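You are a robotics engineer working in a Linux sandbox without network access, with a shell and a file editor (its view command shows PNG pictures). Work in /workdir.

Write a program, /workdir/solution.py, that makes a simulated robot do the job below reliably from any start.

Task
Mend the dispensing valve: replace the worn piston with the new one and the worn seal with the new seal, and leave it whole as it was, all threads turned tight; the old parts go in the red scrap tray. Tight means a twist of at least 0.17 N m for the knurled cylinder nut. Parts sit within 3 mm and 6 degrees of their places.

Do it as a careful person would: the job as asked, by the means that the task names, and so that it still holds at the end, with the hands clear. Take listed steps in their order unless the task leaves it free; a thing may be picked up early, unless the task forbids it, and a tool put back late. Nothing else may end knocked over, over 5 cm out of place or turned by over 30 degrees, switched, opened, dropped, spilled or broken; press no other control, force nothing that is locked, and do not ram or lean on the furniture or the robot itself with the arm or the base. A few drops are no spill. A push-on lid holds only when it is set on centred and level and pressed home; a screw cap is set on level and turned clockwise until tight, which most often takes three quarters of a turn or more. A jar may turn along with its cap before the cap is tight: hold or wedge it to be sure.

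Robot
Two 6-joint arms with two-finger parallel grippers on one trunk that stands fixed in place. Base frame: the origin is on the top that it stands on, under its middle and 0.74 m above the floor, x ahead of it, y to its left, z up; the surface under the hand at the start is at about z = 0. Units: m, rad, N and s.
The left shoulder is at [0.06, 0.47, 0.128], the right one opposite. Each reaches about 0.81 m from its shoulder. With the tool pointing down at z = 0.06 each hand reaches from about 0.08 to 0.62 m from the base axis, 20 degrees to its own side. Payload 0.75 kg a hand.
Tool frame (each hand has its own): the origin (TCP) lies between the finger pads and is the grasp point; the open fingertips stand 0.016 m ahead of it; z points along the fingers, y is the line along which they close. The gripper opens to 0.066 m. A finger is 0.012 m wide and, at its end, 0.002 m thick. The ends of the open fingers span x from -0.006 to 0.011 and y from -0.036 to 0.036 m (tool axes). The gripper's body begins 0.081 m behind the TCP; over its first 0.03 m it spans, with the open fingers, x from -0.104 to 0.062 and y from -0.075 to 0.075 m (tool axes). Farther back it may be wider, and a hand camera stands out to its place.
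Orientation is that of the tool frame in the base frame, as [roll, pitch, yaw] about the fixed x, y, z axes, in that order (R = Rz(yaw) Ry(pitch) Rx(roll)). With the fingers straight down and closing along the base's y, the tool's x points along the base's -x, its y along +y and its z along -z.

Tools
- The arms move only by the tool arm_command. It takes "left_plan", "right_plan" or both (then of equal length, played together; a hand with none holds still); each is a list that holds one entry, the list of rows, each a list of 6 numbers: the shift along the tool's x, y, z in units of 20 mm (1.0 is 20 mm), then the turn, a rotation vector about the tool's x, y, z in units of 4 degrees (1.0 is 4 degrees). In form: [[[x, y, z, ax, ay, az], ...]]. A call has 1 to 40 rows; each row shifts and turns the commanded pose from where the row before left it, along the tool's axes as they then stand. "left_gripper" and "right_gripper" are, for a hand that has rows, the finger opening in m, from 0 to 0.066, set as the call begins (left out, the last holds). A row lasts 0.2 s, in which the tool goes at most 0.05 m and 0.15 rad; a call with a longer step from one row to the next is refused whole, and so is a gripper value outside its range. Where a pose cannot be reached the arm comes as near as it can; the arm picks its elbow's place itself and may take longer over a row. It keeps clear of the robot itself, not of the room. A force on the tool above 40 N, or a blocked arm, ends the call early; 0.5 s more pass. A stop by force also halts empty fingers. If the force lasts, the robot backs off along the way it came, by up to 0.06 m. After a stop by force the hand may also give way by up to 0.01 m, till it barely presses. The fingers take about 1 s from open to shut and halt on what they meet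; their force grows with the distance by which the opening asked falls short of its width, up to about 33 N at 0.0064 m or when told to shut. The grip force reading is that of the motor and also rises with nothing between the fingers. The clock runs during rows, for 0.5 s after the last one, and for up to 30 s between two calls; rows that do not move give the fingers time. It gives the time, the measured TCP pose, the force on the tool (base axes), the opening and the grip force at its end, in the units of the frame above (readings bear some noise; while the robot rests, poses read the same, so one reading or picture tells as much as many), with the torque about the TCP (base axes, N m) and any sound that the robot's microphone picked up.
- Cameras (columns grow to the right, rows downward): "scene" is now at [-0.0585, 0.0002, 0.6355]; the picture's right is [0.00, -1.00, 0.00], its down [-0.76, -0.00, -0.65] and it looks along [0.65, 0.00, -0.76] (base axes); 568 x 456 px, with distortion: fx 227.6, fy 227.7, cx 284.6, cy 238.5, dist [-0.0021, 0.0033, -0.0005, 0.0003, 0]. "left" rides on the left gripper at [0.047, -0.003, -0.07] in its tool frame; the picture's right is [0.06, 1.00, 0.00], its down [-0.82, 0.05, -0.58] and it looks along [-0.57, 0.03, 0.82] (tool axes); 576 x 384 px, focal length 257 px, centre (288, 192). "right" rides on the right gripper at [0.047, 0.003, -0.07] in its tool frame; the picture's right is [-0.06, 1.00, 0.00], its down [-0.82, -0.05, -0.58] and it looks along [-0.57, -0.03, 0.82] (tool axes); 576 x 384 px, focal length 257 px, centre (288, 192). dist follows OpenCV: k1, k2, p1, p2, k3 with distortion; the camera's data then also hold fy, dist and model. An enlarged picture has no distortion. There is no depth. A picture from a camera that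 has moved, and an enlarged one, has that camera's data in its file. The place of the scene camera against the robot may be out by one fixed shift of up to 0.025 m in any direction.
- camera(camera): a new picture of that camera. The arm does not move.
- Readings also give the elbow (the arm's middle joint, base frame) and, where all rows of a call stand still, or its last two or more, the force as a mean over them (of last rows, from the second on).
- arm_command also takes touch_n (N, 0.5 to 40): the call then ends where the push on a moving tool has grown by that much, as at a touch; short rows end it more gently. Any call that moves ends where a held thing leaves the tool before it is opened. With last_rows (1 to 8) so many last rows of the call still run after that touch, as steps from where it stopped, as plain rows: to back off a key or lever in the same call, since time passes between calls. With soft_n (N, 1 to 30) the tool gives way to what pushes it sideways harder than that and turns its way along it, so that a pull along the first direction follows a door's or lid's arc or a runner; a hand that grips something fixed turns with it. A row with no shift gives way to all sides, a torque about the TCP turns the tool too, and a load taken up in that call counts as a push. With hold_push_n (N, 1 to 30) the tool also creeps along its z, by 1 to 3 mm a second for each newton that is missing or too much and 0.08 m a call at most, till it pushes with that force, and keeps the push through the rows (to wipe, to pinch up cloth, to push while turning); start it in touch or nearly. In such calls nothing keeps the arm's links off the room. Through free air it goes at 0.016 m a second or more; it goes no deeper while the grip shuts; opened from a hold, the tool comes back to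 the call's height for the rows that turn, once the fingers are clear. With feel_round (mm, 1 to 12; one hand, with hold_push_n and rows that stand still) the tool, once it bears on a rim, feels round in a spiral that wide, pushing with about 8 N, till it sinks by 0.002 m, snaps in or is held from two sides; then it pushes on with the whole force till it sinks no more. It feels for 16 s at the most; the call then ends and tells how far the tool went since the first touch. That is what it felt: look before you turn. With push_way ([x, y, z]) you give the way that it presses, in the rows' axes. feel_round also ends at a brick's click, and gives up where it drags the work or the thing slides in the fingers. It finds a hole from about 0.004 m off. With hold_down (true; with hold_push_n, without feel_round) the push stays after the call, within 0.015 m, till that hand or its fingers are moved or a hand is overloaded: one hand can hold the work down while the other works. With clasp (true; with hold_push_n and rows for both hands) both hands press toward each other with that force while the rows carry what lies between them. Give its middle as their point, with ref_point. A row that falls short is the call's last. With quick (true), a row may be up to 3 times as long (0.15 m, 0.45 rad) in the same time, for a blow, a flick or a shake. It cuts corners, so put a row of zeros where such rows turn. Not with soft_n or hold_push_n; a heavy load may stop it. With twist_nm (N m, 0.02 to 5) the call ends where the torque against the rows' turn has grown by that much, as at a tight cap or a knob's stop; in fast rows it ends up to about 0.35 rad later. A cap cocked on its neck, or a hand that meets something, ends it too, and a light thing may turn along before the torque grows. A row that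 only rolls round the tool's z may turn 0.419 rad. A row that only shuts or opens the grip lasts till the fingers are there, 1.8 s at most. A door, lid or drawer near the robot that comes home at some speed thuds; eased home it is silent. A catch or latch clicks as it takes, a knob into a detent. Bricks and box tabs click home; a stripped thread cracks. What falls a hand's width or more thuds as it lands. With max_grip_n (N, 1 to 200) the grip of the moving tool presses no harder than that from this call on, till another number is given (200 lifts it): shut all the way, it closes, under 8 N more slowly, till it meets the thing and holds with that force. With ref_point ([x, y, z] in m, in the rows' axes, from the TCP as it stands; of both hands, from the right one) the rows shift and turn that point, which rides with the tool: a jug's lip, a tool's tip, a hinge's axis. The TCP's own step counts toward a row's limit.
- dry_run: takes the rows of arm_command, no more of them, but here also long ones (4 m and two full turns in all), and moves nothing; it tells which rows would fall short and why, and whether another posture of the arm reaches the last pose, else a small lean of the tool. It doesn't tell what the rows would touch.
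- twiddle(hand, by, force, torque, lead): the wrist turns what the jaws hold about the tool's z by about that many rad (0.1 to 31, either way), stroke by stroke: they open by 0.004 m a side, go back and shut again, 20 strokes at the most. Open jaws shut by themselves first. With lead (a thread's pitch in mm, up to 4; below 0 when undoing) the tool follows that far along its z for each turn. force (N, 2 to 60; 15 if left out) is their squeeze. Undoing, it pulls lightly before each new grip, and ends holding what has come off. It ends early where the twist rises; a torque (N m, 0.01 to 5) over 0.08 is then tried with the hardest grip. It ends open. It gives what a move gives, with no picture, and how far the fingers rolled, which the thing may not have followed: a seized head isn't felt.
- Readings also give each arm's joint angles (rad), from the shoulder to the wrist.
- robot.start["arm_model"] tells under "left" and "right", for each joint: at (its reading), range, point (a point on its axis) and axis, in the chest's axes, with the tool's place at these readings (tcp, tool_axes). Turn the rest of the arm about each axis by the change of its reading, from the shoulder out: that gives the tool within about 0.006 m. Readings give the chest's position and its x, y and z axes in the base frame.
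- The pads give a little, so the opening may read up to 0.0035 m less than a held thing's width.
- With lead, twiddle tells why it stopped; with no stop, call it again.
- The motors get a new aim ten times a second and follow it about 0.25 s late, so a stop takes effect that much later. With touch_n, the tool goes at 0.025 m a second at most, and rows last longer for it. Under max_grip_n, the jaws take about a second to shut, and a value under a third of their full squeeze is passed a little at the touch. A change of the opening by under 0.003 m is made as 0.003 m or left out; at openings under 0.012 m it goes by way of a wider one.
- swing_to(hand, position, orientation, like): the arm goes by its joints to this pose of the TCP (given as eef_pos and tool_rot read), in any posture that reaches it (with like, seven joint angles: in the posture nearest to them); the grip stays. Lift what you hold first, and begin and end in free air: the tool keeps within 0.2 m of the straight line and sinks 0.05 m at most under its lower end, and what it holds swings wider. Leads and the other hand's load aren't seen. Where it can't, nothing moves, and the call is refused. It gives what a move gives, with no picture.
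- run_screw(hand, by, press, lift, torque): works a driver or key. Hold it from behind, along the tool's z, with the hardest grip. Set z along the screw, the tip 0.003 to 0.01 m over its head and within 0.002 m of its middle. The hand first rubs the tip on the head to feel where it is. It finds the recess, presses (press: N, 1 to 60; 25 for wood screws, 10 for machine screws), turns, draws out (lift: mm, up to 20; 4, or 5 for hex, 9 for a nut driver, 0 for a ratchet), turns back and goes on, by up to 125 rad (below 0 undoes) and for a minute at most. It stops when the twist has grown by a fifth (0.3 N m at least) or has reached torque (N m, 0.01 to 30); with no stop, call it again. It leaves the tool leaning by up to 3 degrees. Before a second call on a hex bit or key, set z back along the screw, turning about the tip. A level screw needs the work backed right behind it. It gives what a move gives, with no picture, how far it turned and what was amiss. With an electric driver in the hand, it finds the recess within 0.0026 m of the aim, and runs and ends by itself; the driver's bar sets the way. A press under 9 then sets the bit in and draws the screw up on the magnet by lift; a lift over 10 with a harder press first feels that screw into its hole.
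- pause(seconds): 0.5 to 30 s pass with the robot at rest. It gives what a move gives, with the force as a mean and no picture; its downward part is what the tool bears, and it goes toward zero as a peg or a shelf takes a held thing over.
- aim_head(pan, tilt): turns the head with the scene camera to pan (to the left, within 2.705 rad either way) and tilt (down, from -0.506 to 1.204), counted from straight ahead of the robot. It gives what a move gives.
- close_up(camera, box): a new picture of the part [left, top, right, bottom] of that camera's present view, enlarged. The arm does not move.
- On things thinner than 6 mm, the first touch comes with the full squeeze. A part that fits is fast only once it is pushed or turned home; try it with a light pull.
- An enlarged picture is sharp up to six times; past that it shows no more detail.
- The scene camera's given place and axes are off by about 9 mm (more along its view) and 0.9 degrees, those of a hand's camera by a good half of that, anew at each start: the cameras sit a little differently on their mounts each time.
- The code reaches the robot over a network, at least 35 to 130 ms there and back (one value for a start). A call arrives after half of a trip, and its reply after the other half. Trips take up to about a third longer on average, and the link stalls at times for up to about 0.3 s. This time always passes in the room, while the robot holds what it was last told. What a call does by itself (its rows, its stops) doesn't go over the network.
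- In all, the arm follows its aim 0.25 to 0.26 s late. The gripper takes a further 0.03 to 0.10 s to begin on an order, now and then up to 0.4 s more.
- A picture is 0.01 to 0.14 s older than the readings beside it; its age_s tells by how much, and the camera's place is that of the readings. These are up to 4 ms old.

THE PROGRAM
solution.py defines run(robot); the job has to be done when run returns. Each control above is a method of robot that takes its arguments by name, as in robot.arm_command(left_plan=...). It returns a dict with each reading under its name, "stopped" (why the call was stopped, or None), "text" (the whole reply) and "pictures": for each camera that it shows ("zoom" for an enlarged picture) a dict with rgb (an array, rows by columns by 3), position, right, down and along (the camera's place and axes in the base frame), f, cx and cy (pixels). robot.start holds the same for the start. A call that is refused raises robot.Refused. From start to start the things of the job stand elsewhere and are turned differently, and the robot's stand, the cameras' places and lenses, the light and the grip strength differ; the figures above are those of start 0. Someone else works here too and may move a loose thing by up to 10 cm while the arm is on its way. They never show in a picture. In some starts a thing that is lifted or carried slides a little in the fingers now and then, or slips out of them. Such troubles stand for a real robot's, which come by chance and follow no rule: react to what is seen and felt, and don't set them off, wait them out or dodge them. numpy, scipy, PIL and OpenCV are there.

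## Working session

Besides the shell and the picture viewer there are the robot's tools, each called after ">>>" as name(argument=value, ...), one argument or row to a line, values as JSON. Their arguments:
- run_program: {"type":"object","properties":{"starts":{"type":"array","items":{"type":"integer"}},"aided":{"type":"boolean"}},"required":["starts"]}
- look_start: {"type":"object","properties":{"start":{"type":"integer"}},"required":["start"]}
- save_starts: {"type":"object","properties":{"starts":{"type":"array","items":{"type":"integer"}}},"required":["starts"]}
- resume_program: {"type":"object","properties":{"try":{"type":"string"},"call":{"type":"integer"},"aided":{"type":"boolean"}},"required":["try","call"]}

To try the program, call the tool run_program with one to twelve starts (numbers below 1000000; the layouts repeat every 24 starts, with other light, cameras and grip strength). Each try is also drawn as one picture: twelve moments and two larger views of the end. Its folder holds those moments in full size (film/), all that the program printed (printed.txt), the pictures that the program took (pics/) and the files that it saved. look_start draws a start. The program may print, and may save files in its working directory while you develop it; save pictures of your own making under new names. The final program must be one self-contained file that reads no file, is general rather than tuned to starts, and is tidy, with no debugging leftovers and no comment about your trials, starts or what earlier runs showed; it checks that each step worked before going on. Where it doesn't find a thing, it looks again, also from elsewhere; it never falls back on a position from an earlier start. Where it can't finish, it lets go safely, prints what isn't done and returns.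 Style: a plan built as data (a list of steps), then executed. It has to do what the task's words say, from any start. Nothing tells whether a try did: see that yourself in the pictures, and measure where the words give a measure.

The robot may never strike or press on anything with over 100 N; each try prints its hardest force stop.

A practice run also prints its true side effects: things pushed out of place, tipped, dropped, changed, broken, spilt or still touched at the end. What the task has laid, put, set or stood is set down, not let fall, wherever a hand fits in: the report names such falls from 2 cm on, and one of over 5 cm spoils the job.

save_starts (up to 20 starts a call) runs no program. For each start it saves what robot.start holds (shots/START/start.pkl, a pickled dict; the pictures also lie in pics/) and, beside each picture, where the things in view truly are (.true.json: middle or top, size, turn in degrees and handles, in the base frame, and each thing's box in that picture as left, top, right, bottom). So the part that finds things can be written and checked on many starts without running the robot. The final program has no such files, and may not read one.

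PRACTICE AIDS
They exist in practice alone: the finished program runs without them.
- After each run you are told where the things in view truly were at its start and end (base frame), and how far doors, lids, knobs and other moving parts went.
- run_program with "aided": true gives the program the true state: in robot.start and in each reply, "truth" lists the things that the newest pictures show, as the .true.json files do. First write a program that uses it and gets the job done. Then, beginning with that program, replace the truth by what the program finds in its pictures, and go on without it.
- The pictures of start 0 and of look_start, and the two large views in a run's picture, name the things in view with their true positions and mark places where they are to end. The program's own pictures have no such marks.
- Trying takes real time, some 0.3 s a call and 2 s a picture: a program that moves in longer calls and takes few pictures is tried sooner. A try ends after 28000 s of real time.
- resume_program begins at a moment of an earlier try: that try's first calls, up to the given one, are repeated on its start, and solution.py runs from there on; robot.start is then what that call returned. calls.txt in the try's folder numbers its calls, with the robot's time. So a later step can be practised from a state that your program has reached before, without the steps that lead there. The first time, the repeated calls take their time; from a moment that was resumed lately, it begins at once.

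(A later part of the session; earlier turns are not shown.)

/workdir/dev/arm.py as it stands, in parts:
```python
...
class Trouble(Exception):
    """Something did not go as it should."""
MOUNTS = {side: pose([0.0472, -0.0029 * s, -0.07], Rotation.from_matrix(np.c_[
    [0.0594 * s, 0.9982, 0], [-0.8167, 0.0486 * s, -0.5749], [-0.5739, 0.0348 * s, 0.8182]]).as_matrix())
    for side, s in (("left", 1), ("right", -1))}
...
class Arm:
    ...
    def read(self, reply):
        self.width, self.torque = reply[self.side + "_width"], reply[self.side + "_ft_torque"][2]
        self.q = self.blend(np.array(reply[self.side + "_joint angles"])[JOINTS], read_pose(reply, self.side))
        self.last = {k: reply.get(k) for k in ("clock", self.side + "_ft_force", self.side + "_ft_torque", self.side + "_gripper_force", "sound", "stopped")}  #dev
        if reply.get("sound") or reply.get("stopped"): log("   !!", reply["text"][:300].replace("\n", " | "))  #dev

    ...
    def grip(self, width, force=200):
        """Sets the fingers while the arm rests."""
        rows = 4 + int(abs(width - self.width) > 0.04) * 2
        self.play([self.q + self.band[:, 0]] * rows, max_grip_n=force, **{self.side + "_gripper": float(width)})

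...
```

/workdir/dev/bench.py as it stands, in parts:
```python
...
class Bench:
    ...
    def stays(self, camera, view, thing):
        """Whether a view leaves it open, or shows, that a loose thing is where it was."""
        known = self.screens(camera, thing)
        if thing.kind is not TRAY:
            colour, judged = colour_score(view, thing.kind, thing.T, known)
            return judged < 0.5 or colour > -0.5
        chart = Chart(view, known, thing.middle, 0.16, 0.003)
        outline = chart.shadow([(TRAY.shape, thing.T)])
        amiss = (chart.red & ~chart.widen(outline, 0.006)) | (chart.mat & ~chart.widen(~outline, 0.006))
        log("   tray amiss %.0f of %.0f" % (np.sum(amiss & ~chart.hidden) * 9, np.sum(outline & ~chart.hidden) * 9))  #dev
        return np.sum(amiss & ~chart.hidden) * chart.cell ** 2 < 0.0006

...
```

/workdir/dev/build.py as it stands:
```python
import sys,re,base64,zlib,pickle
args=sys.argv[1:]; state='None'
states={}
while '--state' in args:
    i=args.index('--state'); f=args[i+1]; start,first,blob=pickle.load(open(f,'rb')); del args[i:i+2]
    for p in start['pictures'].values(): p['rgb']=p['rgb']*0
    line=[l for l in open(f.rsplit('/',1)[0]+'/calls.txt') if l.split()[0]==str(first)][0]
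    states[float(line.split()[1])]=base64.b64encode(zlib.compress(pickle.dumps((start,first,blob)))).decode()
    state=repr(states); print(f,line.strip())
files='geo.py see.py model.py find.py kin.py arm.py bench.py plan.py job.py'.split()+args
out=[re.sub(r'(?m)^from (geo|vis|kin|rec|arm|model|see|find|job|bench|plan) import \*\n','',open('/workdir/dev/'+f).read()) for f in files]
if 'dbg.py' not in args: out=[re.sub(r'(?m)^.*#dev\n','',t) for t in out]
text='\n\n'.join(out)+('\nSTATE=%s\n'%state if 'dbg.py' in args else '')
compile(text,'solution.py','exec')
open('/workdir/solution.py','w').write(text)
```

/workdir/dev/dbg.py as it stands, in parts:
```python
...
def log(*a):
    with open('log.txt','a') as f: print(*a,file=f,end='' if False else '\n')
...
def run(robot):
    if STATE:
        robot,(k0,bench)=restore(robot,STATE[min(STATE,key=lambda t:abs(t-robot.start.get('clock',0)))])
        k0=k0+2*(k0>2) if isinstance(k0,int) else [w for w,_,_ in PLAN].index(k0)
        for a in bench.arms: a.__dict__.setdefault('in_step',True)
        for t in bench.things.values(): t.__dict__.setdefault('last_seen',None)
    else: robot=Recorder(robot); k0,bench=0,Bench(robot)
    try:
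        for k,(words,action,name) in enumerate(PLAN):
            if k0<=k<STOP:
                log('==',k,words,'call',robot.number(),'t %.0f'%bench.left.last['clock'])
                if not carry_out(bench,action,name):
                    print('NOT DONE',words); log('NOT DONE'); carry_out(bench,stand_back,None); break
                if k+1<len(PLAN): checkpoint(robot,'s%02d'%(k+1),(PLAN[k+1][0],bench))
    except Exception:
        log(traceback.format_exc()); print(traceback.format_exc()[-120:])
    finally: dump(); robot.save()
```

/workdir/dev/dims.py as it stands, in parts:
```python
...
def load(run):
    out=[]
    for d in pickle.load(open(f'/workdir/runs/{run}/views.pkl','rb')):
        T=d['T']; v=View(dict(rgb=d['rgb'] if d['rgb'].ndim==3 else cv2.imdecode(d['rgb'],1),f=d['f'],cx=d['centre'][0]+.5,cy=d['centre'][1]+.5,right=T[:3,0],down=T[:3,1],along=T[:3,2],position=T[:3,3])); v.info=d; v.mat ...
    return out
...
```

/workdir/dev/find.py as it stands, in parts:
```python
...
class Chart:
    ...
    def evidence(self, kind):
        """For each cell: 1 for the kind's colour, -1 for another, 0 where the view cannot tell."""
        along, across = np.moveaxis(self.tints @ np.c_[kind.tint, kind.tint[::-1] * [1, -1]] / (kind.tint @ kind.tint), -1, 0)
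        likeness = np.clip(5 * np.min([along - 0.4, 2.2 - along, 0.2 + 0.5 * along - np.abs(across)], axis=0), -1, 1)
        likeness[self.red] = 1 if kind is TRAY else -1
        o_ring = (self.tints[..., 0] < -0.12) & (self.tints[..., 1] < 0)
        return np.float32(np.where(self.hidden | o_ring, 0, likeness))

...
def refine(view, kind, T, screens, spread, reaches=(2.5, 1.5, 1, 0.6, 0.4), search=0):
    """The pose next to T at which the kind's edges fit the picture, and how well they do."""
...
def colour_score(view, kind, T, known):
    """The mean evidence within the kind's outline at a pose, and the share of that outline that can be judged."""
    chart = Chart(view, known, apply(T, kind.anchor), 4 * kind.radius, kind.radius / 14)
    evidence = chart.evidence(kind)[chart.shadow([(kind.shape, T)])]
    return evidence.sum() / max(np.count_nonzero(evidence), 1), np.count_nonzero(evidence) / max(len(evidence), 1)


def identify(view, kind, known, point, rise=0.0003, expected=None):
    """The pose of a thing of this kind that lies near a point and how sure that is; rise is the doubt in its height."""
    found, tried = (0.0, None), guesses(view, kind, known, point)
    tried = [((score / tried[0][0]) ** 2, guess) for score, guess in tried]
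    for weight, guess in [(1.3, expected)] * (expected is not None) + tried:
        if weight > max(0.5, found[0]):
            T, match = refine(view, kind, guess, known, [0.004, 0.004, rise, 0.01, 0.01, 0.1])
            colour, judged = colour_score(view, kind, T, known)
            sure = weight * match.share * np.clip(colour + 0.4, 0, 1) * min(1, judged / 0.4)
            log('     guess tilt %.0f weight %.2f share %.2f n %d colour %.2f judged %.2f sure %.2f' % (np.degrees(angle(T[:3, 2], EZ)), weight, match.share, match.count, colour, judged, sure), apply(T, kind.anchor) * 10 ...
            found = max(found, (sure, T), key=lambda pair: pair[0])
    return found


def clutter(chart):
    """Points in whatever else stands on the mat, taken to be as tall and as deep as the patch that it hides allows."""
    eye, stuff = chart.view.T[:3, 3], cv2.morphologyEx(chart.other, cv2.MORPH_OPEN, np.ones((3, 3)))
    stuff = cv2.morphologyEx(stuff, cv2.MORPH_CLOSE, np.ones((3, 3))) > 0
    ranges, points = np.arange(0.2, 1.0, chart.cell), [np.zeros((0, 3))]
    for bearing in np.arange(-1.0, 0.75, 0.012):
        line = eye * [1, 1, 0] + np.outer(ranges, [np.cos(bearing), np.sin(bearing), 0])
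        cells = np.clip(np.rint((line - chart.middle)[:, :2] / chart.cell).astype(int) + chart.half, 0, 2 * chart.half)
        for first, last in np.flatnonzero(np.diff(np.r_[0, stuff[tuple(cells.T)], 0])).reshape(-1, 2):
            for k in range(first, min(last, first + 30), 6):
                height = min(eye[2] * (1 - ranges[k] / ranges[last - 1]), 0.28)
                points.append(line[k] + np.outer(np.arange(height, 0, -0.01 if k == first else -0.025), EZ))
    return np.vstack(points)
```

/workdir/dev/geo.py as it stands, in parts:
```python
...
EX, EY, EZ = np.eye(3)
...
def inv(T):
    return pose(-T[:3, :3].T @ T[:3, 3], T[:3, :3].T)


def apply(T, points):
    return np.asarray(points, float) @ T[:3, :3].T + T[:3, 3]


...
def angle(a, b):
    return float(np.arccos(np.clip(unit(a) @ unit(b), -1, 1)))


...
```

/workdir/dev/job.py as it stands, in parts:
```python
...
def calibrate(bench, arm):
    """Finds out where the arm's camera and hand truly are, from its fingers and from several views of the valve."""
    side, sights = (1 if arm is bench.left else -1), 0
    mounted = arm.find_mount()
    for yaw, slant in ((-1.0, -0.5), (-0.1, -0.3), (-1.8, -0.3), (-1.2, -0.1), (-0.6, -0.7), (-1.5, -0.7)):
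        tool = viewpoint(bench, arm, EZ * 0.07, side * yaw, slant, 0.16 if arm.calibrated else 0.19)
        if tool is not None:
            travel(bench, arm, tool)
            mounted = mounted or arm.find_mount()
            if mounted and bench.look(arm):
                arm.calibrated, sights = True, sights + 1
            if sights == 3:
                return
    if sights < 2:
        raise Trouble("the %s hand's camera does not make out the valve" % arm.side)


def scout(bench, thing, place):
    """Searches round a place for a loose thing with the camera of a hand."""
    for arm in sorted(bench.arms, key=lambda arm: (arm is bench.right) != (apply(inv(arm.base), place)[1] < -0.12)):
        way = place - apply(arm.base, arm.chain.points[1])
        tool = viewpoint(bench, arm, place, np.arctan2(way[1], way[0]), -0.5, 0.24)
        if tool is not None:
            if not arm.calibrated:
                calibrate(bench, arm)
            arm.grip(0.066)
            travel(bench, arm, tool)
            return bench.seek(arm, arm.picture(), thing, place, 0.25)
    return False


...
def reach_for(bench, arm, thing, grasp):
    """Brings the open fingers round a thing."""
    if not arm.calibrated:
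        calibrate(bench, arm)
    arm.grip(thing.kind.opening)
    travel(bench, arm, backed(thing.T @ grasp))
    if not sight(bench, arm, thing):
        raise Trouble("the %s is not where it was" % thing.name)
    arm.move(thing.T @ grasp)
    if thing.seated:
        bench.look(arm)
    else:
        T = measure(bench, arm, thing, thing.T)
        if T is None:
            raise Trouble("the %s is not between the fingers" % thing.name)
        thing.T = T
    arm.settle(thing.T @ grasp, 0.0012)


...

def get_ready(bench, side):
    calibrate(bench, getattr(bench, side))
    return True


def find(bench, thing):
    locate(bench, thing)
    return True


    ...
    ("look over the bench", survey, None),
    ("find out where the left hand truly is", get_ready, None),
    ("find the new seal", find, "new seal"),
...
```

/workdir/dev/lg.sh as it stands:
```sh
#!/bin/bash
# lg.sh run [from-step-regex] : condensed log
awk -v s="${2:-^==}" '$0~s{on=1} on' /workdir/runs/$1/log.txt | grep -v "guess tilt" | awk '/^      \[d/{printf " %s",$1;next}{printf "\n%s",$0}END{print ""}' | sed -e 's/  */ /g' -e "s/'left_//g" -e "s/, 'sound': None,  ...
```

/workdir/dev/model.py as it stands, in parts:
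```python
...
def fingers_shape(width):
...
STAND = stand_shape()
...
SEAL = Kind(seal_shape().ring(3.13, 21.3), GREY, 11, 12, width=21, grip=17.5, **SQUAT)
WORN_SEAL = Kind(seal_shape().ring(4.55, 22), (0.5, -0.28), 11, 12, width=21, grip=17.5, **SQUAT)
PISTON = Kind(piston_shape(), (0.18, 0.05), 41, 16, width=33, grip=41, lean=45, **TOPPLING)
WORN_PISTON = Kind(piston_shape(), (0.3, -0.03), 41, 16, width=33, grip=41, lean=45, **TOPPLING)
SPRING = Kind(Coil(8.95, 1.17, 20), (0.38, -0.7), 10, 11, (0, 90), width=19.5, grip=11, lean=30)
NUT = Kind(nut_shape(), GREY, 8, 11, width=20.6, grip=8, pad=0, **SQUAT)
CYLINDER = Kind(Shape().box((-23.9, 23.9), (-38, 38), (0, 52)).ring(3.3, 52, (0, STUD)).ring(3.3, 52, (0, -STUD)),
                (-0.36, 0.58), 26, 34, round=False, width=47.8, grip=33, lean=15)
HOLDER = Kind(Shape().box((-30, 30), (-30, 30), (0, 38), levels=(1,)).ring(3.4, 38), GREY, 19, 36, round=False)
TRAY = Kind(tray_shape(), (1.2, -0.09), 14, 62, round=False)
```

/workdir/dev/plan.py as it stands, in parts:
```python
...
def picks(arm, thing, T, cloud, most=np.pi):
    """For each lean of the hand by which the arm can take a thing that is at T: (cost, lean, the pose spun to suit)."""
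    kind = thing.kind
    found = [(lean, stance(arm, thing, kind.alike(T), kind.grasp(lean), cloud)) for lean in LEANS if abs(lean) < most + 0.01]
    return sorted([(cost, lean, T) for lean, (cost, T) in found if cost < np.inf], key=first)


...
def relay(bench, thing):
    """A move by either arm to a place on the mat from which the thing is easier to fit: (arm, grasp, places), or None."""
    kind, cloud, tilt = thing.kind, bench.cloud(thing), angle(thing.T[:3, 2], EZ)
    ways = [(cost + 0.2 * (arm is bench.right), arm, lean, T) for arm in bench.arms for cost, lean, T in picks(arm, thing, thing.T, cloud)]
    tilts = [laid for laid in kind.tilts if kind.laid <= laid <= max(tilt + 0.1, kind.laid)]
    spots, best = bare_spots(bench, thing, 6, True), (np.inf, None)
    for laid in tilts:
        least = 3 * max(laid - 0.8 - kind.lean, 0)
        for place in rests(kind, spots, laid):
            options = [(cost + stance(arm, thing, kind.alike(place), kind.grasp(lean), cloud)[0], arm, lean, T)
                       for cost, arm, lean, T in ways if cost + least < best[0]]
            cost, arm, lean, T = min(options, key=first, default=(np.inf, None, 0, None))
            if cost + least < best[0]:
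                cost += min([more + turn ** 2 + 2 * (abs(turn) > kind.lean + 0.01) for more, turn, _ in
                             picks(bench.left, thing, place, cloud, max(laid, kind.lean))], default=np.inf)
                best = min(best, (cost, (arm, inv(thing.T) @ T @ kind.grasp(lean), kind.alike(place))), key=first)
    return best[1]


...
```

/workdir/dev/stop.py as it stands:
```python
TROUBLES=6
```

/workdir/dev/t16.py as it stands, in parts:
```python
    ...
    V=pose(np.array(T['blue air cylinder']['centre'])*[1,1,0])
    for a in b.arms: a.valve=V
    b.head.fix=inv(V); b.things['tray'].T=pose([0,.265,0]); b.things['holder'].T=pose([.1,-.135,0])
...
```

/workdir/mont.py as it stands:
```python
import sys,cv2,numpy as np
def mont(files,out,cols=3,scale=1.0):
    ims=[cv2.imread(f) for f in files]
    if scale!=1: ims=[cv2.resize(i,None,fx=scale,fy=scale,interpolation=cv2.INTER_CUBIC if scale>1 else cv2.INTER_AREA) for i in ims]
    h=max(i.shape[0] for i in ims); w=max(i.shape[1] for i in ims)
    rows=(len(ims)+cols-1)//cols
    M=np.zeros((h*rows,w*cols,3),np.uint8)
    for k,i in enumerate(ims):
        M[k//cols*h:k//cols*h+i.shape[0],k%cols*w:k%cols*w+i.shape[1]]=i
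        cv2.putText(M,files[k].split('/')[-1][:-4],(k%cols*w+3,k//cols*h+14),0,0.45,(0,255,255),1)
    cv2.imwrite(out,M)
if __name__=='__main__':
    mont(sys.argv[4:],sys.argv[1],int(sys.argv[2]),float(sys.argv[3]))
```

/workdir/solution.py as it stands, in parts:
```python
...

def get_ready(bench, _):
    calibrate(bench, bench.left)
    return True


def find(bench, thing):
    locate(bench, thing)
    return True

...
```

```bash
cd /workdir/dev; rm -rf .git; cat > ed.py <<'EOF'
def sub(f,a,b,n=1):
    s=open(f).read(); assert s.count(a)>=1,(f,a); open(f,'w').write(s.replace(a,b) if n==0 else s.replace(a,b,n))
def cut(f,a,b,new):
    s=open(f).read(); i=s.index(a); j=s.index(b,i); open(f,'w').write(s[:i]+new+s[j:])
EOF
python3 - <<'EOF'
from ed import *
cut('job.py','def get_ready(','def find(','''def get_ready(bench, _):
    for arm in (bench.right, bench.left):
        if not arm.calibrated:
            calibrate(bench, arm)
    return bench.left.calibrated


''')
sub('job.py','''    if sights < 2:
        raise Trouble("the %s hand's camera does not make out the valve" % arm.side)
''','')
sub('job.py','''        if tool is not None:
            if not arm.calibrated:
                calibrate(bench, arm)
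            arm.grip(0.066)''','''        if arm.calibrated and tool is not None:
            arm.grip(0.066)''')
sub('job.py','''    if not arm.calibrated:
        calibrate(bench, arm)
    arm.grip(thing.kind.opening)
    travel''','''    arm.grip(thing.kind.opening)
    travel''')
sub('job.py','find out where the left hand truly is','find out where the hands truly are')
sub('plan.py','''for arm in bench.arms for cost, lean, T in picks(arm, thing, thing.T, cloud)]''','''for arm in bench.arms if arm.calibrated
            for cost, lean, T in picks(arm, thing, thing.T, cloud)]''')
sub('t16.py',"for a in b.arms: a.valve=V","for a in b.arms: a.valve=V; a.calibrated=True")
sub('dbg.py',"        log(traceback.format_exc()); print(traceback.format_exc()[-120:])","        e=traceback.format_exc(); log('HALT' if 'Halt: too' in e else e); print(e.strip().split('\\n')[-1][-100:])")
EOF
printf "TROUBLES=2\nSTOP=12\n" > stop.py; ls ../runs/026_start33/ck_s11*; python3 build.py dbg.py stop.py --state ../runs/026_start33/ck_s11_328.pkl
```

```text
../runs/026_start33/ck_s11_328.pkl
../runs/026_start33/ck_s11_328.pkl 328 580.8 s close_up
```

>>> resume_program(
  try="026_start33",
  call=328,
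)

```text
start 33: the program ran to its end; ended at 887 s after 207 calls; force stops 1, the hardest at 48 N; side effects: none; picture: runs/027_start33/film.png
truly, at the start (base frame, m): new seal middle [0.222, 0.202, 0.011], turned 42.0 degrees; new piston middle [0.275, 0.013, 0.024], turned 100.0 degrees; blue air cylinder middle [0.25, 0.1, 0.098], turned -90.0 degrees; knurled cylinder nut middle [0.25, 0.129, 0.131], turned -90.0 degrees; knurled cylinder nut middle [0.25, 0.071, 0.131], turned -90.0 degrees; scrap top [0.25, 0.365, 0.004], turned -90.0 degrees; red scrap tray middle [0.25, 0.365, 0.014], turned -90.0 degrees; manifold bar middle [0.222, -0.55, 0.035], turned -90.0 degrees; knurled coil nut middle [0.385, -0.416, 0.007], turned -90.0 degrees; blue valve coil middle [0.293, -0.335, 0.016], turned -90.0 degrees; knurled coil nut middle [0.385, -0.358, 0.007], turned -90.0 degrees; black valve coil middle [0.201, -0.335, 0.016], turned -90.0 degrees; valve island leaflet middle [0.559, -0.55, 0.133], turned -90.0 degrees; black valve coil middle [0.293, -0.273, 0.016], turned -90.0 degrees; knurled coil nut middle [0.385, -0.3, 0.007], turned -90.0 degrees; valve leaflet middle [0.518, 0.099, 0.133], turned -84.0 degrees
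truly, at the end (base frame, m): new seal middle [0.251, 0.099, 0.074], turned -121.0 degrees; new piston middle [0.055, 0.036, 0.017], turned 26.0 degrees; yellow return spring middle [0.149, 0.1, 0.01], turned -45.0 degrees; blue air cylinder middle [0.01, 0.199, 0.026], turned -90.0 degrees; knurled cylinder nut middle [0.11, 0.158, 0.007], turned -153.0 degrees; manifold bar middle [0.222, -0.55, 0.035], turned -90.0 degrees; piston holder middle [0.35, -0.035, 0.019], turned -90.0 degrees; knurled coil nut middle [0.385, -0.416, 0.007], turned -90.0 degrees; blue valve coil middle [0.293, -0.335, 0.016], turned -90.0 degrees; knurled coil nut middle [0.385, -0.358, 0.007], turned -90.0 degrees; red scrap tray middle [0.251, 0.364, 0.014], turned -90.0 degrees; black valve coil middle [0.201, -0.335, 0.016], turned -90.0 degrees; valve island leaflet middle [0.559, -0.55, 0.133], turned -90.0 degrees; black valve coil middle [0.293, -0.273, 0.016], turned -90.0 degrees; knurled coil nut middle [0.385, -0.3, 0.007], turned -90.0 degrees; blue valve coil middle [0.201, -0.273, 0.016], turned -90.0 degrees
Trouble: the left arm was stopped: stopped in row 7 (left hand): the force on the tool passed its limit at 48 N (the readings are from after the stop); the commanded pose is now the measured one.
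Trouble: the new piston is nowhere to be seen.
<run_path>.Halt: too many troubles
```

```bash
cd /workdir/dev; W=125 ./lg.sh 027_start33 | awk '/trimmed/{on=1} on' | grep -v "^ move t.*F \[.*NOTHING" | head -52 | awk '/ move t/{sub(/ move t [0-9]* miss/,"");sub(/w 0.0[0-9]*/,"");printf "   %s",$0;next}{print}'
```

```text
 trimmed in 4 [0.24 0.17]
 sunk to [ 0.03 0.02 30.62] entry 34.0 tilt [-67.3 -46.63]
    [-13.24 -9.76 5.56 -3.47 24.72 4.59]  F [0.9, -2.8, 8.4] pushed with 0 [-14.14 -9.89 30.59] [-13.12 -9.75]
    [-15.97 -7.24 -2.75 16.67 34.43 -10.87]  F [-1.8, -0.7, 5.0] pushed with 6 [-17.33 -6.57 25.82] [-15.92 -7.26]
    [-16.31 -5.79 -5.55 19.55 38.47 -7.52]  F [1.4, -2.5, 6.4] pushed with 6 [-17.8 -5.02 18.25] [-16.23 -5.83]
    [-16.72 -6.26 -4.28 16.13 31.14 -10.35]  F [1.0, -2.4, 7.5] pushed with 6 [-17.95 -5.61 11.94] [-16.68 -6.28]
    [-16.59 -9.18 -0.32 9.12 37.94 -9.63]  F [-3.2, 1.5, 8.9] pushed with 6 [-18.08 -8.8 9.66] [-16.52 -9.18]
    [-16.03 -7.45 -0.34 8.43 28.73 -10.61]  F [2.7, -4.3, 12.1] pushed with 6 [-17.17 -7.09 7.33] [-15.99 -7.45]
    [-16.88 -9.45 1.35 4.75 32.27 -13.27]  F [-1.8, -0.6, 12.5] pushed with 6 [-18.17 -9.23 6.72] [-16.85 -9.43]
    [-21.88 -10.26 1.33 -0.8 27.69 -27.95]  F [-1.3, -9.9, 21.8] pushed with 14 [-23.1 -10.22 6.12] [-21.96 -10.2 ]
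 !! clock: 808.9 | left_eef_pos: [0.2064, 0.0994, 0.1006] | left_tool_rot: [2.981, -0.772, -1.824] | left_ft_force: [1.6, -1.
 TROUBLE the left arm was stopped: stopped in row 7 (left hand): the force on the tool passed its limit at 48 N (the readings
    [-1.04 -0.48 -3.25 8.35 12.56 -0.84]  F [-0.4, -1.1, -3.5] travel t 822 miss [ -3.13 -1.94 3.43 -29.94 -18.67 1.31] q [ 1.11 0.23 1.52 -0.04 1.41 -0.5 ]
 look share 0.59 n 372 [ 0.46 0.47 0.6 -1.03 3. -0.74] [d063]
 measure new piston share 0.45 n 525 NONE 0.16 [d064]
 seek new piston [184. -82.67 25. ] sure 0.14 [d065]
 seek new piston [-192. -82.67 25. ] sure 0.11 [d066]
 seek new piston [176. 48. 25.] sure 0.16 [d067]
 seek new piston [178.67 48. 25. ] sure 0.17 [d068] [d069]
 tray amiss 0 of 16317
 seek new piston [-114.67 316.67 25. ] sure 0.11 [d070]
 seek new piston [160. 180.67 25. ] sure 0.16 [d071]
 seek new piston [-250.67 295.33 25. ] sure 0.00 [d072]
 seek new piston [346.67 -24.67 25. ] sure 0.16 [d073]
 seek new piston [ 344. -216.67 25. ] sure 0.18 [d074] [d075]
 tray amiss 0 of 16317
 seek new piston [160. 144. 25.] sure 0.18 [d076]
 seek new piston [-114.67 316.67 25. ] sure 0.11 [d077]
 seek new piston [-250.67 295.33 25. ] sure 0.00 [d078]
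 seek new piston [346.67 255.33 25. ] sure 0.20 [d079]
 seek new piston [ 344. -216.67 25. ] sure 0.19 [d080]
 seek new piston [ 29.33 -371.33 25. ] sure 0.16 [d081]
 travel t 845 miss [ 0.07 -0.79 1.86 -3.06 -6.52 -2.94] q [ 1.11 -0.45 2.12 -0.04 0.98 -0.02]
 seek new piston [232. 146.67 25. ] sure 0.14 [d082]
 seek new piston [ 237.33 -226.67 25. ] sure 0.12 [d083]
 seek new piston [160. 152. 25.] sure 0.12 [d084]
 seek new piston [160. 154.67 25. ] sure 0.12 [d085]
 seek new piston [ 178.67 -101.33 25. ] sure 0.13 [d086]
 travel t 852 miss [ 0.2 -0.08 -1.81 5.48 7.07 -2.49] q [ 0.92 -0.26 1.97 -0.04 0.95 -0.02]
 seek new piston [ 332. -232. 25.] sure 0.00 [d087]
 seek new piston [332. 184. 25.] sure 0.04 [d088]
 seek new piston [332. 2.67 25. ] sure 0.18 [d089]
 seek new piston [166.67 133.33 25. ] sure 0.14 [d090]
```

```bash
cd /workdir/dev; W=125 ./lg.sh 027_start33 | awk '/trimmed/{exit} {print}' | grep -v "seek\|tray amiss" | tail -22; python3 - <<'EOF'
import pickle,numpy as np
np.set_printoptions(precision=3,suppress=True,linewidth=200)
C=pickle.load(open('../runs/027_start33/calls.pkl','rb'))
for i,(n,kw,r,_) in enumerate(C):
    if n=='arm_command' and 762<r['clock']<792: print(i+328,r['clock'],len(kw['left_plan'][0]),r['left_eef_pos'],np.array(r['left_joint angles']),r['left_ft_force'],[l for l in r['text'].split('\n') if ':' not in l[:24]])
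EOF
```

```text
 travel t 701 miss [ 3.41 0.29 -3.24 5.44 1.88 0.98] q [ 0.63 -0.9 2.36 -0.04 1.2 -0.02]
 travel t 710 miss [ 1.83 2.14 2.26 -10.01 -0.86 2.34] q [ 1.43 -0.98 2.39 -0.04 1.25 -0.02]
 travel t 720 miss [-10.46 -0.19 -7.73 59.51 26.24 -38.61] q [ 0.56 0.17 2.21 0.66 1.31 -2.49]
 sight new piston sure 0.63 [-1.7 -3.11 0.1 ] [d058]
 move t 724 miss [ -9.71 0.23 -2.75 44.17 5.6 -38.45] w 0.0470 F [0.7, -0.9, 2.2]
 measure new piston share 0.93 n 474 [ -0.11 2.33 0.68 -1.05 2.35 -105.91] [d059]
 move t 726 miss [-11.9 2.06 -2.8 50.81 0.01 -36.61] w 0.0470 F [-3.6, 0.8, -1.3]
 move t 729 miss [-11.12 1.69 -2.73 46.34 -0.44 -37.18] w 0.0470 F [-1.5, 0.5, 1.0]
 move t 732 miss [-10.53 0.24 -3.16 46.68 2.63 -34.03] w 0.0470 F [-1.8, 0.3, -0.8]
 move t 734 miss [-11.2 0.36 -1.45 42.45 -3.16 -38.56] w 0.0470 F [2.0, -3.3, -1.6]
 move t 736 miss [ -9.94 -0.7 -1.61 47.34 -2.13 -35.61] w 0.0470 F [-2.0, 0.9, 0.6]
 move t 741 miss [ -9.13 2.09 -4.18 50.77 -9.13 -33.4 ] w 0.0322 F [1.4, -0.1, -2.8]
 measure new piston share 0.97 n 473 [ 8.93 2.15 2.66 -4.06 24.1 -64.4 ] [d060]
 travel t 752 miss [-13.45 -3.89 -2.76 28.16 11.28 -14.27] q [ 0.78 -0.02 1.96 0.84 1.02 1.66]
 move t 754 miss [-16.07 -6.99 -1.69 19.24 35.03 -16.06] w 0.0322 F [1.5, -0.7, 2.0]
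 look share 0.93 n 152 [-0.6 -0.1 -0.83 1.93 -3.86 1.97] [d061]
 measure new piston share 0.96 n 429 [ 0. 0.02 0.03 -3.62 3.57 0.18] [d062]
 move t 757 miss [-16.07 -8.38 -0.71 10.86 31.98 -8.83] w 0.0322 F [1.7, -1.9, -1.1]
 move t 760 miss [-16.52 -7.25 -0.72 12.03 30.22 -17.74] w 0.0322 F [3.9, -4.2, 0.1]
 move t 762 miss [-15.87 -8. 0.12 9.01 32.29 -8.58] w 0.0322 F [3.2, -2.6, -0.3]
 move t 765 miss [-15.63 -6.84 -0.35 13.27 32.5 -13.55] w 0.0322 F [-1.5, -0.2, -0.8]
 move t 768 miss [-14.4 -6.92 -0.37 14.71 31.68 -4.37] w 0.0322 F [3.2, -2.5, -2.2]
446 762.3 10 [0.2319, 0.0987, 0.1215] [0.817 0.066 0.    2.065 0.953 0.911 1.518] [3.2, -2.6, -0.3] ["left joints allow a turn about the tool's z of: [4.538, -1.396]"]
447 764.8 10 [0.2322, 0.0999, 0.121] [0.815 0.066 0.    2.063 0.946 0.918 1.518] [-1.5, -0.2, -0.8] ["left joints allow a turn about the tool's z of: [4.538, -1.396]"]
448 767.6 10 [0.2334, 0.0998, 0.121] [0.815 0.066 0.    2.063 0.944 0.911 1.525] [3.2, -2.5, -2.2] ["left joints allow a turn about the tool's z of: [4.538, -1.396]"]
449 768.8 3 [0.2458, 0.1042, 0.1154] [0.819 0.058 0.    2.063 0.867 0.85  1.52 ] [-1.0, -0.7, -0.7] ["left joints allow a turn about the tool's z of: [4.538, -1.396]"]
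450 770.0 3 [0.2458, 0.1049, 0.1148] [0.819 0.058 0.    2.065 0.862 0.85  1.52 ] [-1.1, 0.1, 0.3] ["left joints allow a turn about the tool's z of: [4.538, -1.396]"]
451 771.1 3 [0.2458, 0.1051, 0.1147] [0.819 0.058 0.    2.065 0.86  0.85  1.524] [-2.3, 1.8, -1.8] ["left joints allow a turn about the tool's z of: [4.538, -1.396]"]
452 772.3 3 [0.2453, 0.1048, 0.1151] [0.819 0.058 0.    2.063 0.864 0.853 1.522] [-2.5, 0.0, -0.6] ["left joints allow a turn about the tool's z of: [4.538, -1.396]"]
453 773.7 4 [0.2458, 0.1047, 0.1144] [0.817 0.059 0.    2.065 0.867 0.852 1.517] [0.8, -1.2, 3.6] ["left joints allow a turn about the tool's z of: [4.538, -1.396]"]
454 777.5 16 [0.2342, 0.0967, 0.114] [0.817 0.08  0.    2.08  0.99  0.88  1.475] [0.9, -2.8, 8.4] ["left joints allow a turn about the tool's z of: [4.538, -1.571]"]
455 781.4 17 [0.2316, 0.0994, 0.1094] [0.817 0.089 0.    2.08  0.969 0.895 1.484] [-1.8, -0.7, 5.0] ["left joints allow a turn about the tool's z of: [4.538, -1.571]"]
456 785.4 17 [0.2311, 0.1008, 0.102] [0.815 0.101 0.    2.094 0.986 0.883 1.461] [1.4, -2.5, 6.4] ["left joints allow a turn about the tool's z of: [4.538, -1.571]"]
457 789.4 17 [0.2305, 0.1002, 0.0958] [0.817 0.112 0.    2.105 1.005 0.867 1.428] [1.0, -2.4, 7.5] ["left joints allow a turn about the tool's z of: [4.363, -1.571]"]
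```

```bash
cd /workdir/dev; W=125 ./lg.sh 027_start33 | awk '/travel t 701/{exit} {print}' | grep -v "move t\|tray amiss" | tail -32 | cut -c1-100; python3 - <<'EOF'
import pickle,numpy as np,glob,collections,re
np.set_printoptions(precision=3,suppress=True,linewidth=200)
C=pickle.load(open('../runs/027_start33/calls.pkl','rb'))
for i,(n,kw,r,_) in enumerate(C):
    if n in('arm_command','swing_to') and 709<r['clock']<722: print(i+328,n,r['clock'],len(kw.get('left_plan',[[]])[0]),r['left_eef_pos'],np.array(r['left_joint angles']))
cnt=collections.Counter()
for f in glob.glob('../runs/02[5-7]*/calls.pkl'):
  for n,kw,r,_ in pickle.load(open(f,'rb')):
    if n=='arm_command':
        for l in r['text'].split('\n'):
            if not re.match(r'(left|right|clock|chest|head)',l): cnt[(f[8:19],l[:260])]+=1
print(cnt)
EOF
```

```text
 seek new piston [ 23.91 232.91 25. ] sure 0.20 [d018]
 seek new piston [-213.33 314. 25. ] sure 0.03 [d019]
 seek new piston [-221.33 271.33 25. ] sure 0.08 [d020]
 seek new piston [-250.67 295.33 25. ] sure 0.00 [d021]
 seek new piston [346.67 255.33 25. ] sure 0.20 [d022]
 seek new piston [ 344. -216.67 25. ] sure 0.17 [d023] [d024]
 seek new piston [-224.09 270.24 25. ] sure 0.08 [d025]
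 seek new piston [-160.09 272.91 25. ] sure 0.05 [d026]
 seek new piston [-80.09 118.24 25. ] sure 0.34 [d027]
 seek new piston [-114.67 316.67 25. ] sure 0.12 [d028]
 seek new piston [-250.67 295.33 25. ] sure 0.00 [d029]
 seek new piston [346.67 255.33 25. ] sure 0.20 [d030]
 seek new piston [ 344. -216.67 25. ] sure 0.16 [d031]
 seek new piston [ 29.33 -371.33 25. ] sure 0.17 [d032]
 travel t 678 miss [ 0.93 3.81 2.76 -16.16 -7.87 -2.62] q [ 1.17 -0.98 2.39 -0.04 1.25 -0.02]
 seek new piston [151.91 195.58 25. ] sure 0.10 [d033]
 seek new piston [157.24 51.58 25. ] sure 0.17 [d034]
 seek new piston [154.57 102.24 25. ] sure 0.18 [d035]
 seek new piston [154.57 131.58 25. ] sure 0.14 [d036]
 seek new piston [154.57 136.91 25. ] sure 0.12 [d037]
 travel t 685 miss [ 5.96 1.38 -11.28 31.63 10.26 -3.71] q [ 0.92 -0.26 1.97 -0.04 0.95 -0.02]
 seek new piston [ 332. -232. 25.] sure 0.00 [d038]
 seek new piston [332. 189.33 25. ] sure 0.01 [d039]
 seek new piston [332. 21.33 25. ] sure 0.06 [d040]
 seek new piston [166.67 138.67 25. ] sure 0.20 [d041]
 seek new piston [230.67 194.67 25. ] sure 0.03 [d042]
 travel t 692 miss [ -0.52 -3.3 -15.05 31. 13.93 1.96] q [ 1.15 0.07 1.6 -0.04 0.98 -0.02]
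 seek new piston [ 31.33 -347.33 25. ] sure 0.11 [d043]
 seek new piston [ 58. -376.67 25. ] sure 0.14 [d044]
 seek new piston [ 196.67 -192.67 25. ] sure 0.14 [d045]
 seek new piston [282. -14. 25.] sure 0.05 [d046]
 seek new piston [175.33 -8.67 25. ] sure 0.10 [d047]
419 arm_command 709.5 12 [0.0935, 0.3031, 0.2191] [ 1.407 -0.997  0.     2.386 -0.031  1.258 -0.045]
426 arm_command 714.6 4 [0.0935, 0.3032, 0.2187] [ 1.407 -0.995  0.     2.388 -0.031  1.26  -0.045]
427 arm_command 720.5 26 [0.1919, 0.2422, 0.0463] [ 0.604  0.202  0.     2.199  0.623  1.323 -2.443]
Counter({('027_start33', 'stops so far: 1, the hardest at 48 N'): 17, ('027_start33', 'stopped in row 7 (left hand): the force on the tool passed its limit at 48 N (the readings are from after the stop); the commanded pose is now the measured one'): 1})
```

```bash
cd /workdir/dev; W=125 ./lg.sh 027_start33 | grep -v "move t\|tray amiss" | head -22 | tail -14| cut -c1-110; grep -B6 "sure 0.34$" ../runs/027_start33/log.txt | cut -c1-110; cd ..; R=runs/027_start33; ls $R/d01[2-5]*; python3 mont.py pics/a.png 4 0.55 $R/d01[1-6]* $R/d027* $R/d05[67]*
```

```text
 sight new piston sure 1.00 [-0.22 -0.57 0.08] [d006] [d007]
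 travel t 632 miss [ 0.88 -0.11 -1.38 10.23 8.58 -2.04] q [ 0.9 -0.1 2.28 0.29 1.04 1.25]
 sight new piston sure 0.87 [ 0.12 -0.18 -0.19] [d008]
 measure new piston share 0.81 n 347 [ 0.73 0.27 -3.45 -1.71 3.41 0.2 ] [d009]
 measure new piston share 0.81 n 311 [ 0.15 -0.28 3.49 -35.09 56.81 -2.28] [d010]
 travel t 646 miss [-0.05 0.69 0.98 -8.63 2.91 -6.88] q [ 1.54 0.08 2.2 -0.6 1.23 2.33]
 measure new piston share 0.79 n 323 [-0.02 -0.2 -0.11 -8.03 14.36 14.17] [d011]
 sight new piston sure 0.23 [ 1.71 -0.38 0.25] [d012]
 seek new piston [103.91 163.58 25. ] sure 0.27 [d013]
 seek new piston [-144.09 254.24 25. ] sure 0.06 [d014]
 seek new piston [-72.09 123.58 25. ] sure 0.00 [d015] [d016]
 seek new piston [-221.43 270.24 25. ] sure 0.07 [d017]
 seek new piston [ 23.91 232.91 25. ] sure 0.20 [d018]
 seek new piston [-213.33 314. 25. ] sure 0.03 [d019]
     guess tilt 0 weight 1.00 share 0.04 n 269 colour 0.97 judged 1.00 sure 0.04 [-160.08  267.7    41.  ]
     guess tilt 66 weight 0.68 share 0.07 n 265 colour 0.94 judged 1.00 sure 0.05 [-157.5   277.     17.86]
   seek new piston [-160.09  272.91   25.  ] sure 0.05
      [d026]
     guess tilt 66 weight 1.00 share 0.24 n 233 colour 0.40 judged 0.89 sure 0.19 [-75.71 120.97  17.84]
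     guess tilt 90 weight 0.90 share 0.55 n 233 colour 0.29 judged 0.91 sure 0.34 [-78.74 119.46  17.01]
   seek new piston [-80.09 118.24  25.  ] sure 0.34
runs/027_start33/d012_sight.jpg
runs/027_start33/d013_seek.jpg
runs/027_start33/d014_seek.jpg
runs/027_start33/d015_seek.jpg
```

View /workdir/pics/a.png

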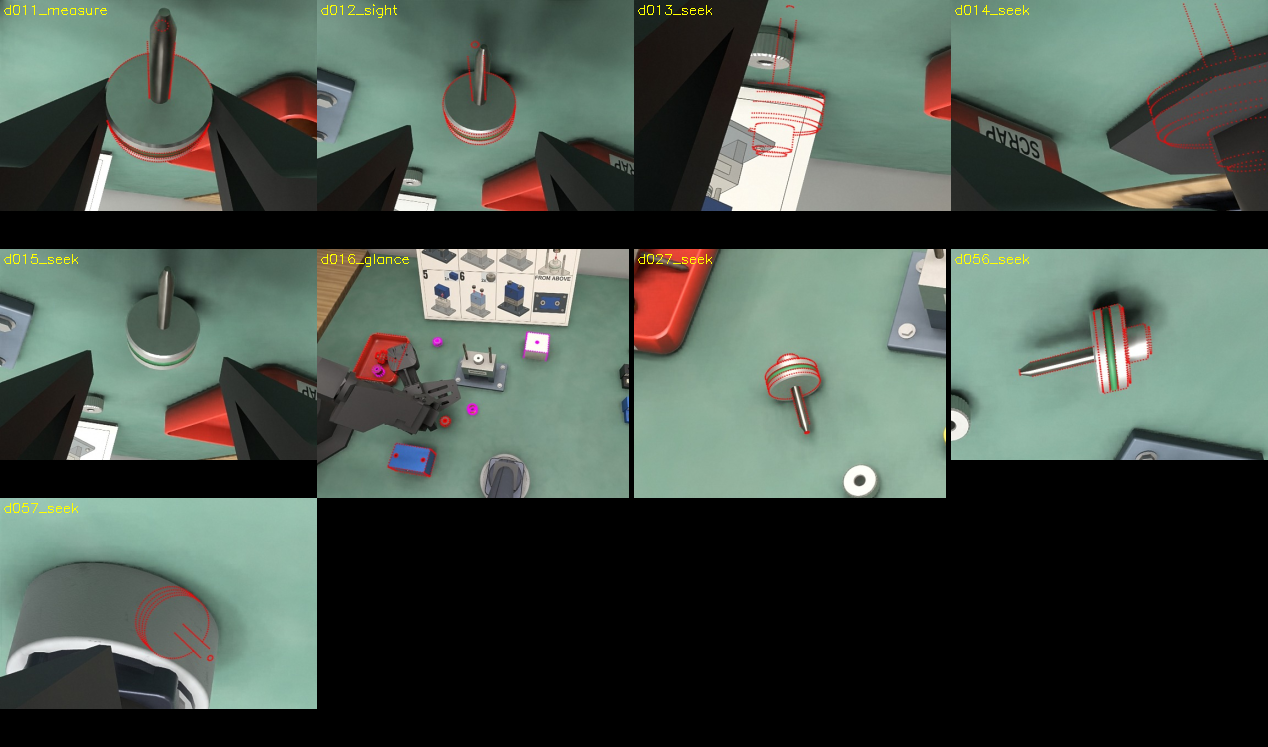

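```bash
cd /workdir/dev; cp find.py old/find_v1.py; cat > t24.py <<'EOF'
"""regression of identify on saved seek views: python3 t24.py kindword runs..."""
import builtins,re,sys,time
builtins.log=lambda *a:0; builtins.keep=lambda *a,**k:0
from dims import *
from bench import *
KN={'new piston':PISTON,'new seal':SEAL,'worn piston':WORN_PISTON,'worn seal':WORN_SEAL,'left nut':NUT,'right nut':NUT,'spring':SPRING,'cylinder':CYLINDER,'tray':TRAY,'holder':HOLDER}
def cases(word,runs):
    for run in runs:
        A=load(run); L=open(f'../runs/{run}/log.txt').read().split('\n'); seen=[]
        for a,b in zip(L,L[1:]):
            m=re.match(r'\s+seek (.*?) \[(.*?)\] sure (\S+)',a)
            if m and word in m[1]:
                n=int(b.strip()[2:5]); p=np.array(m[2].split(),float)/1000; v=A[n-1]
                key=np.r_[p,v.T[:3,3]]
                if any(np.abs(key-k).max()<0.012 for k in seen): continue
                seen.append(key); yield run,n,v,KN[m[1]],p,float(m[3])
if __name__=='__main__':
  t0=time.time(); lo=[]
  for run,n,v,k,p,old in cases(sys.argv[1],sys.argv[2:]):
    head=v.T[2,3]>0.55; known=[(STAND,np.eye(4))]
    if not head: known.append((fingers_shape(0.047 if k is PISTON and v.T[2,3]<0.16 else 0.066),v.T@inv(MOUNTS['left'])))
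    sure,T=identify(v,k,known,p,0.0003 if head else 0.003)
    if max(sure,old)>0.3 or n==15: print(run[:3],run[9:],n,'head' if head else 'hand','%.2f -> %.2f'%(old,sure),'tilt %.0f'%np.degrees(angle(T[:3,2],EZ)) if sure else '',np.round(apply(T,k.anchor)*1000) if sure else '')
    else: lo.append(round(float(sure),2))
  print('others',len(lo),sorted(lo)[-6:],'t %.0f'%(time.time()-t0))
EOF
python3 - <<'EOF'
from ed import *
sub('find.py','''        likeness[self.red] = 1 if kind is TRAY else -1
''','''        likeness[self.mat] = np.maximum(likeness[self.mat], -0.4)
        likeness[self.red] = 1 if kind is TRAY else -1
''')
sub('find.py','''"""For each cell: 1 for the kind's colour, -1 for another, 0 where the view cannot tell."""''','''"""For each cell: 1 for the kind's colour, -1 for another, between for the mat's, which bright metal mirrors."""''')
cut('find.py','    tried = [((score','def clutter','''    tried = [(np.sqrt(score / tried[0][0]), guess, 0.006) for score, guess in tried]
    for weight, guess, search in [(1.3, expected, 0), (1.1, expected, 0.006)] * (expected is not None) + tried:
        if weight > max(0.5, found[0] + 0.1):
            T, match = refine(view, kind, guess, known, [0.004, 0.004, rise, 0.01, 0.01, 0.1], search=search)
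            colour, judged = colour_score(view, kind, T, known)
            sure = min(weight + 0.2, max(weight, 1)) * match.share * np.clip(2 * colour + 0.6, 0, 1) * min(1, judged / 0.4)
            log('     guess tilt %.0f weight %.2f share %.2f n %d colour %.2f judged %.2f sure %.2f' % (np.degrees(angle(T[:3, 2], EZ)), weight, match.share, match.count, colour, judged, sure), apply(T, kind.anchor) * 1000)  #dev
            found = max(found, (sure, T), key=lambda pair: pair[0])
    return found


''')
sub('bench.py',"return judged < 0.5 or colour > -0.5","return judged < 0.5 or colour > -0.2")
EOF
python3 t24.py piston 027_start33 026_start33 026_start24 026_start26 026_start29 019_start4 019_start8
```

```text
027 33 15 hand 0.00 -> 0.47 tilt 89 [-78. 122.  14.]
027 33 27 head 0.34 -> 0.56 tilt 90 [-79. 119.  17.]
027 33 36 hand 0.14 -> 0.30 tilt 136 [176. 111.  16.]
027 33 51 hand 0.22 -> 0.62 tilt 90 [-78. 119.  17.]
027 33 56 hand 0.52 -> 0.59 tilt 90 [-78. 120.  16.]
027 33 86 hand 0.13 -> 0.31 tilt 136 [194. -90.  14.]
027 33 109 hand 0.17 -> 0.32 tilt 136 [ -64. -428.   12.]
026 33 5 head 0.76 -> 0.63 tilt 136 [ 30. -83.  16.]
026 24 6 head 0.58 -> 0.59 tilt 136 [-115. -258.   16.]
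026 26 5 head 0.69 -> 0.69 tilt 136 [-204.   -6.   16.]
026 26 75 hand 0.31 -> 0.70 tilt 66 [-12. 262.  22.]
026 26 80 head 0.70 -> 0.72 tilt 66 [-12. 265.  18.]
026 29 5 head 0.61 -> 0.75 tilt 0 [ 181. -158.   41.]
019 4 5 head 0.41 -> 0.70 tilt 0 [-71. -59.  41.]
019 8 6 head 0.65 -> 0.75 tilt 0 [ -45. -101.   41.]
others 61 [0.25, 0.25, 0.26, 0.27, 0.27, 0.28] t 67
```

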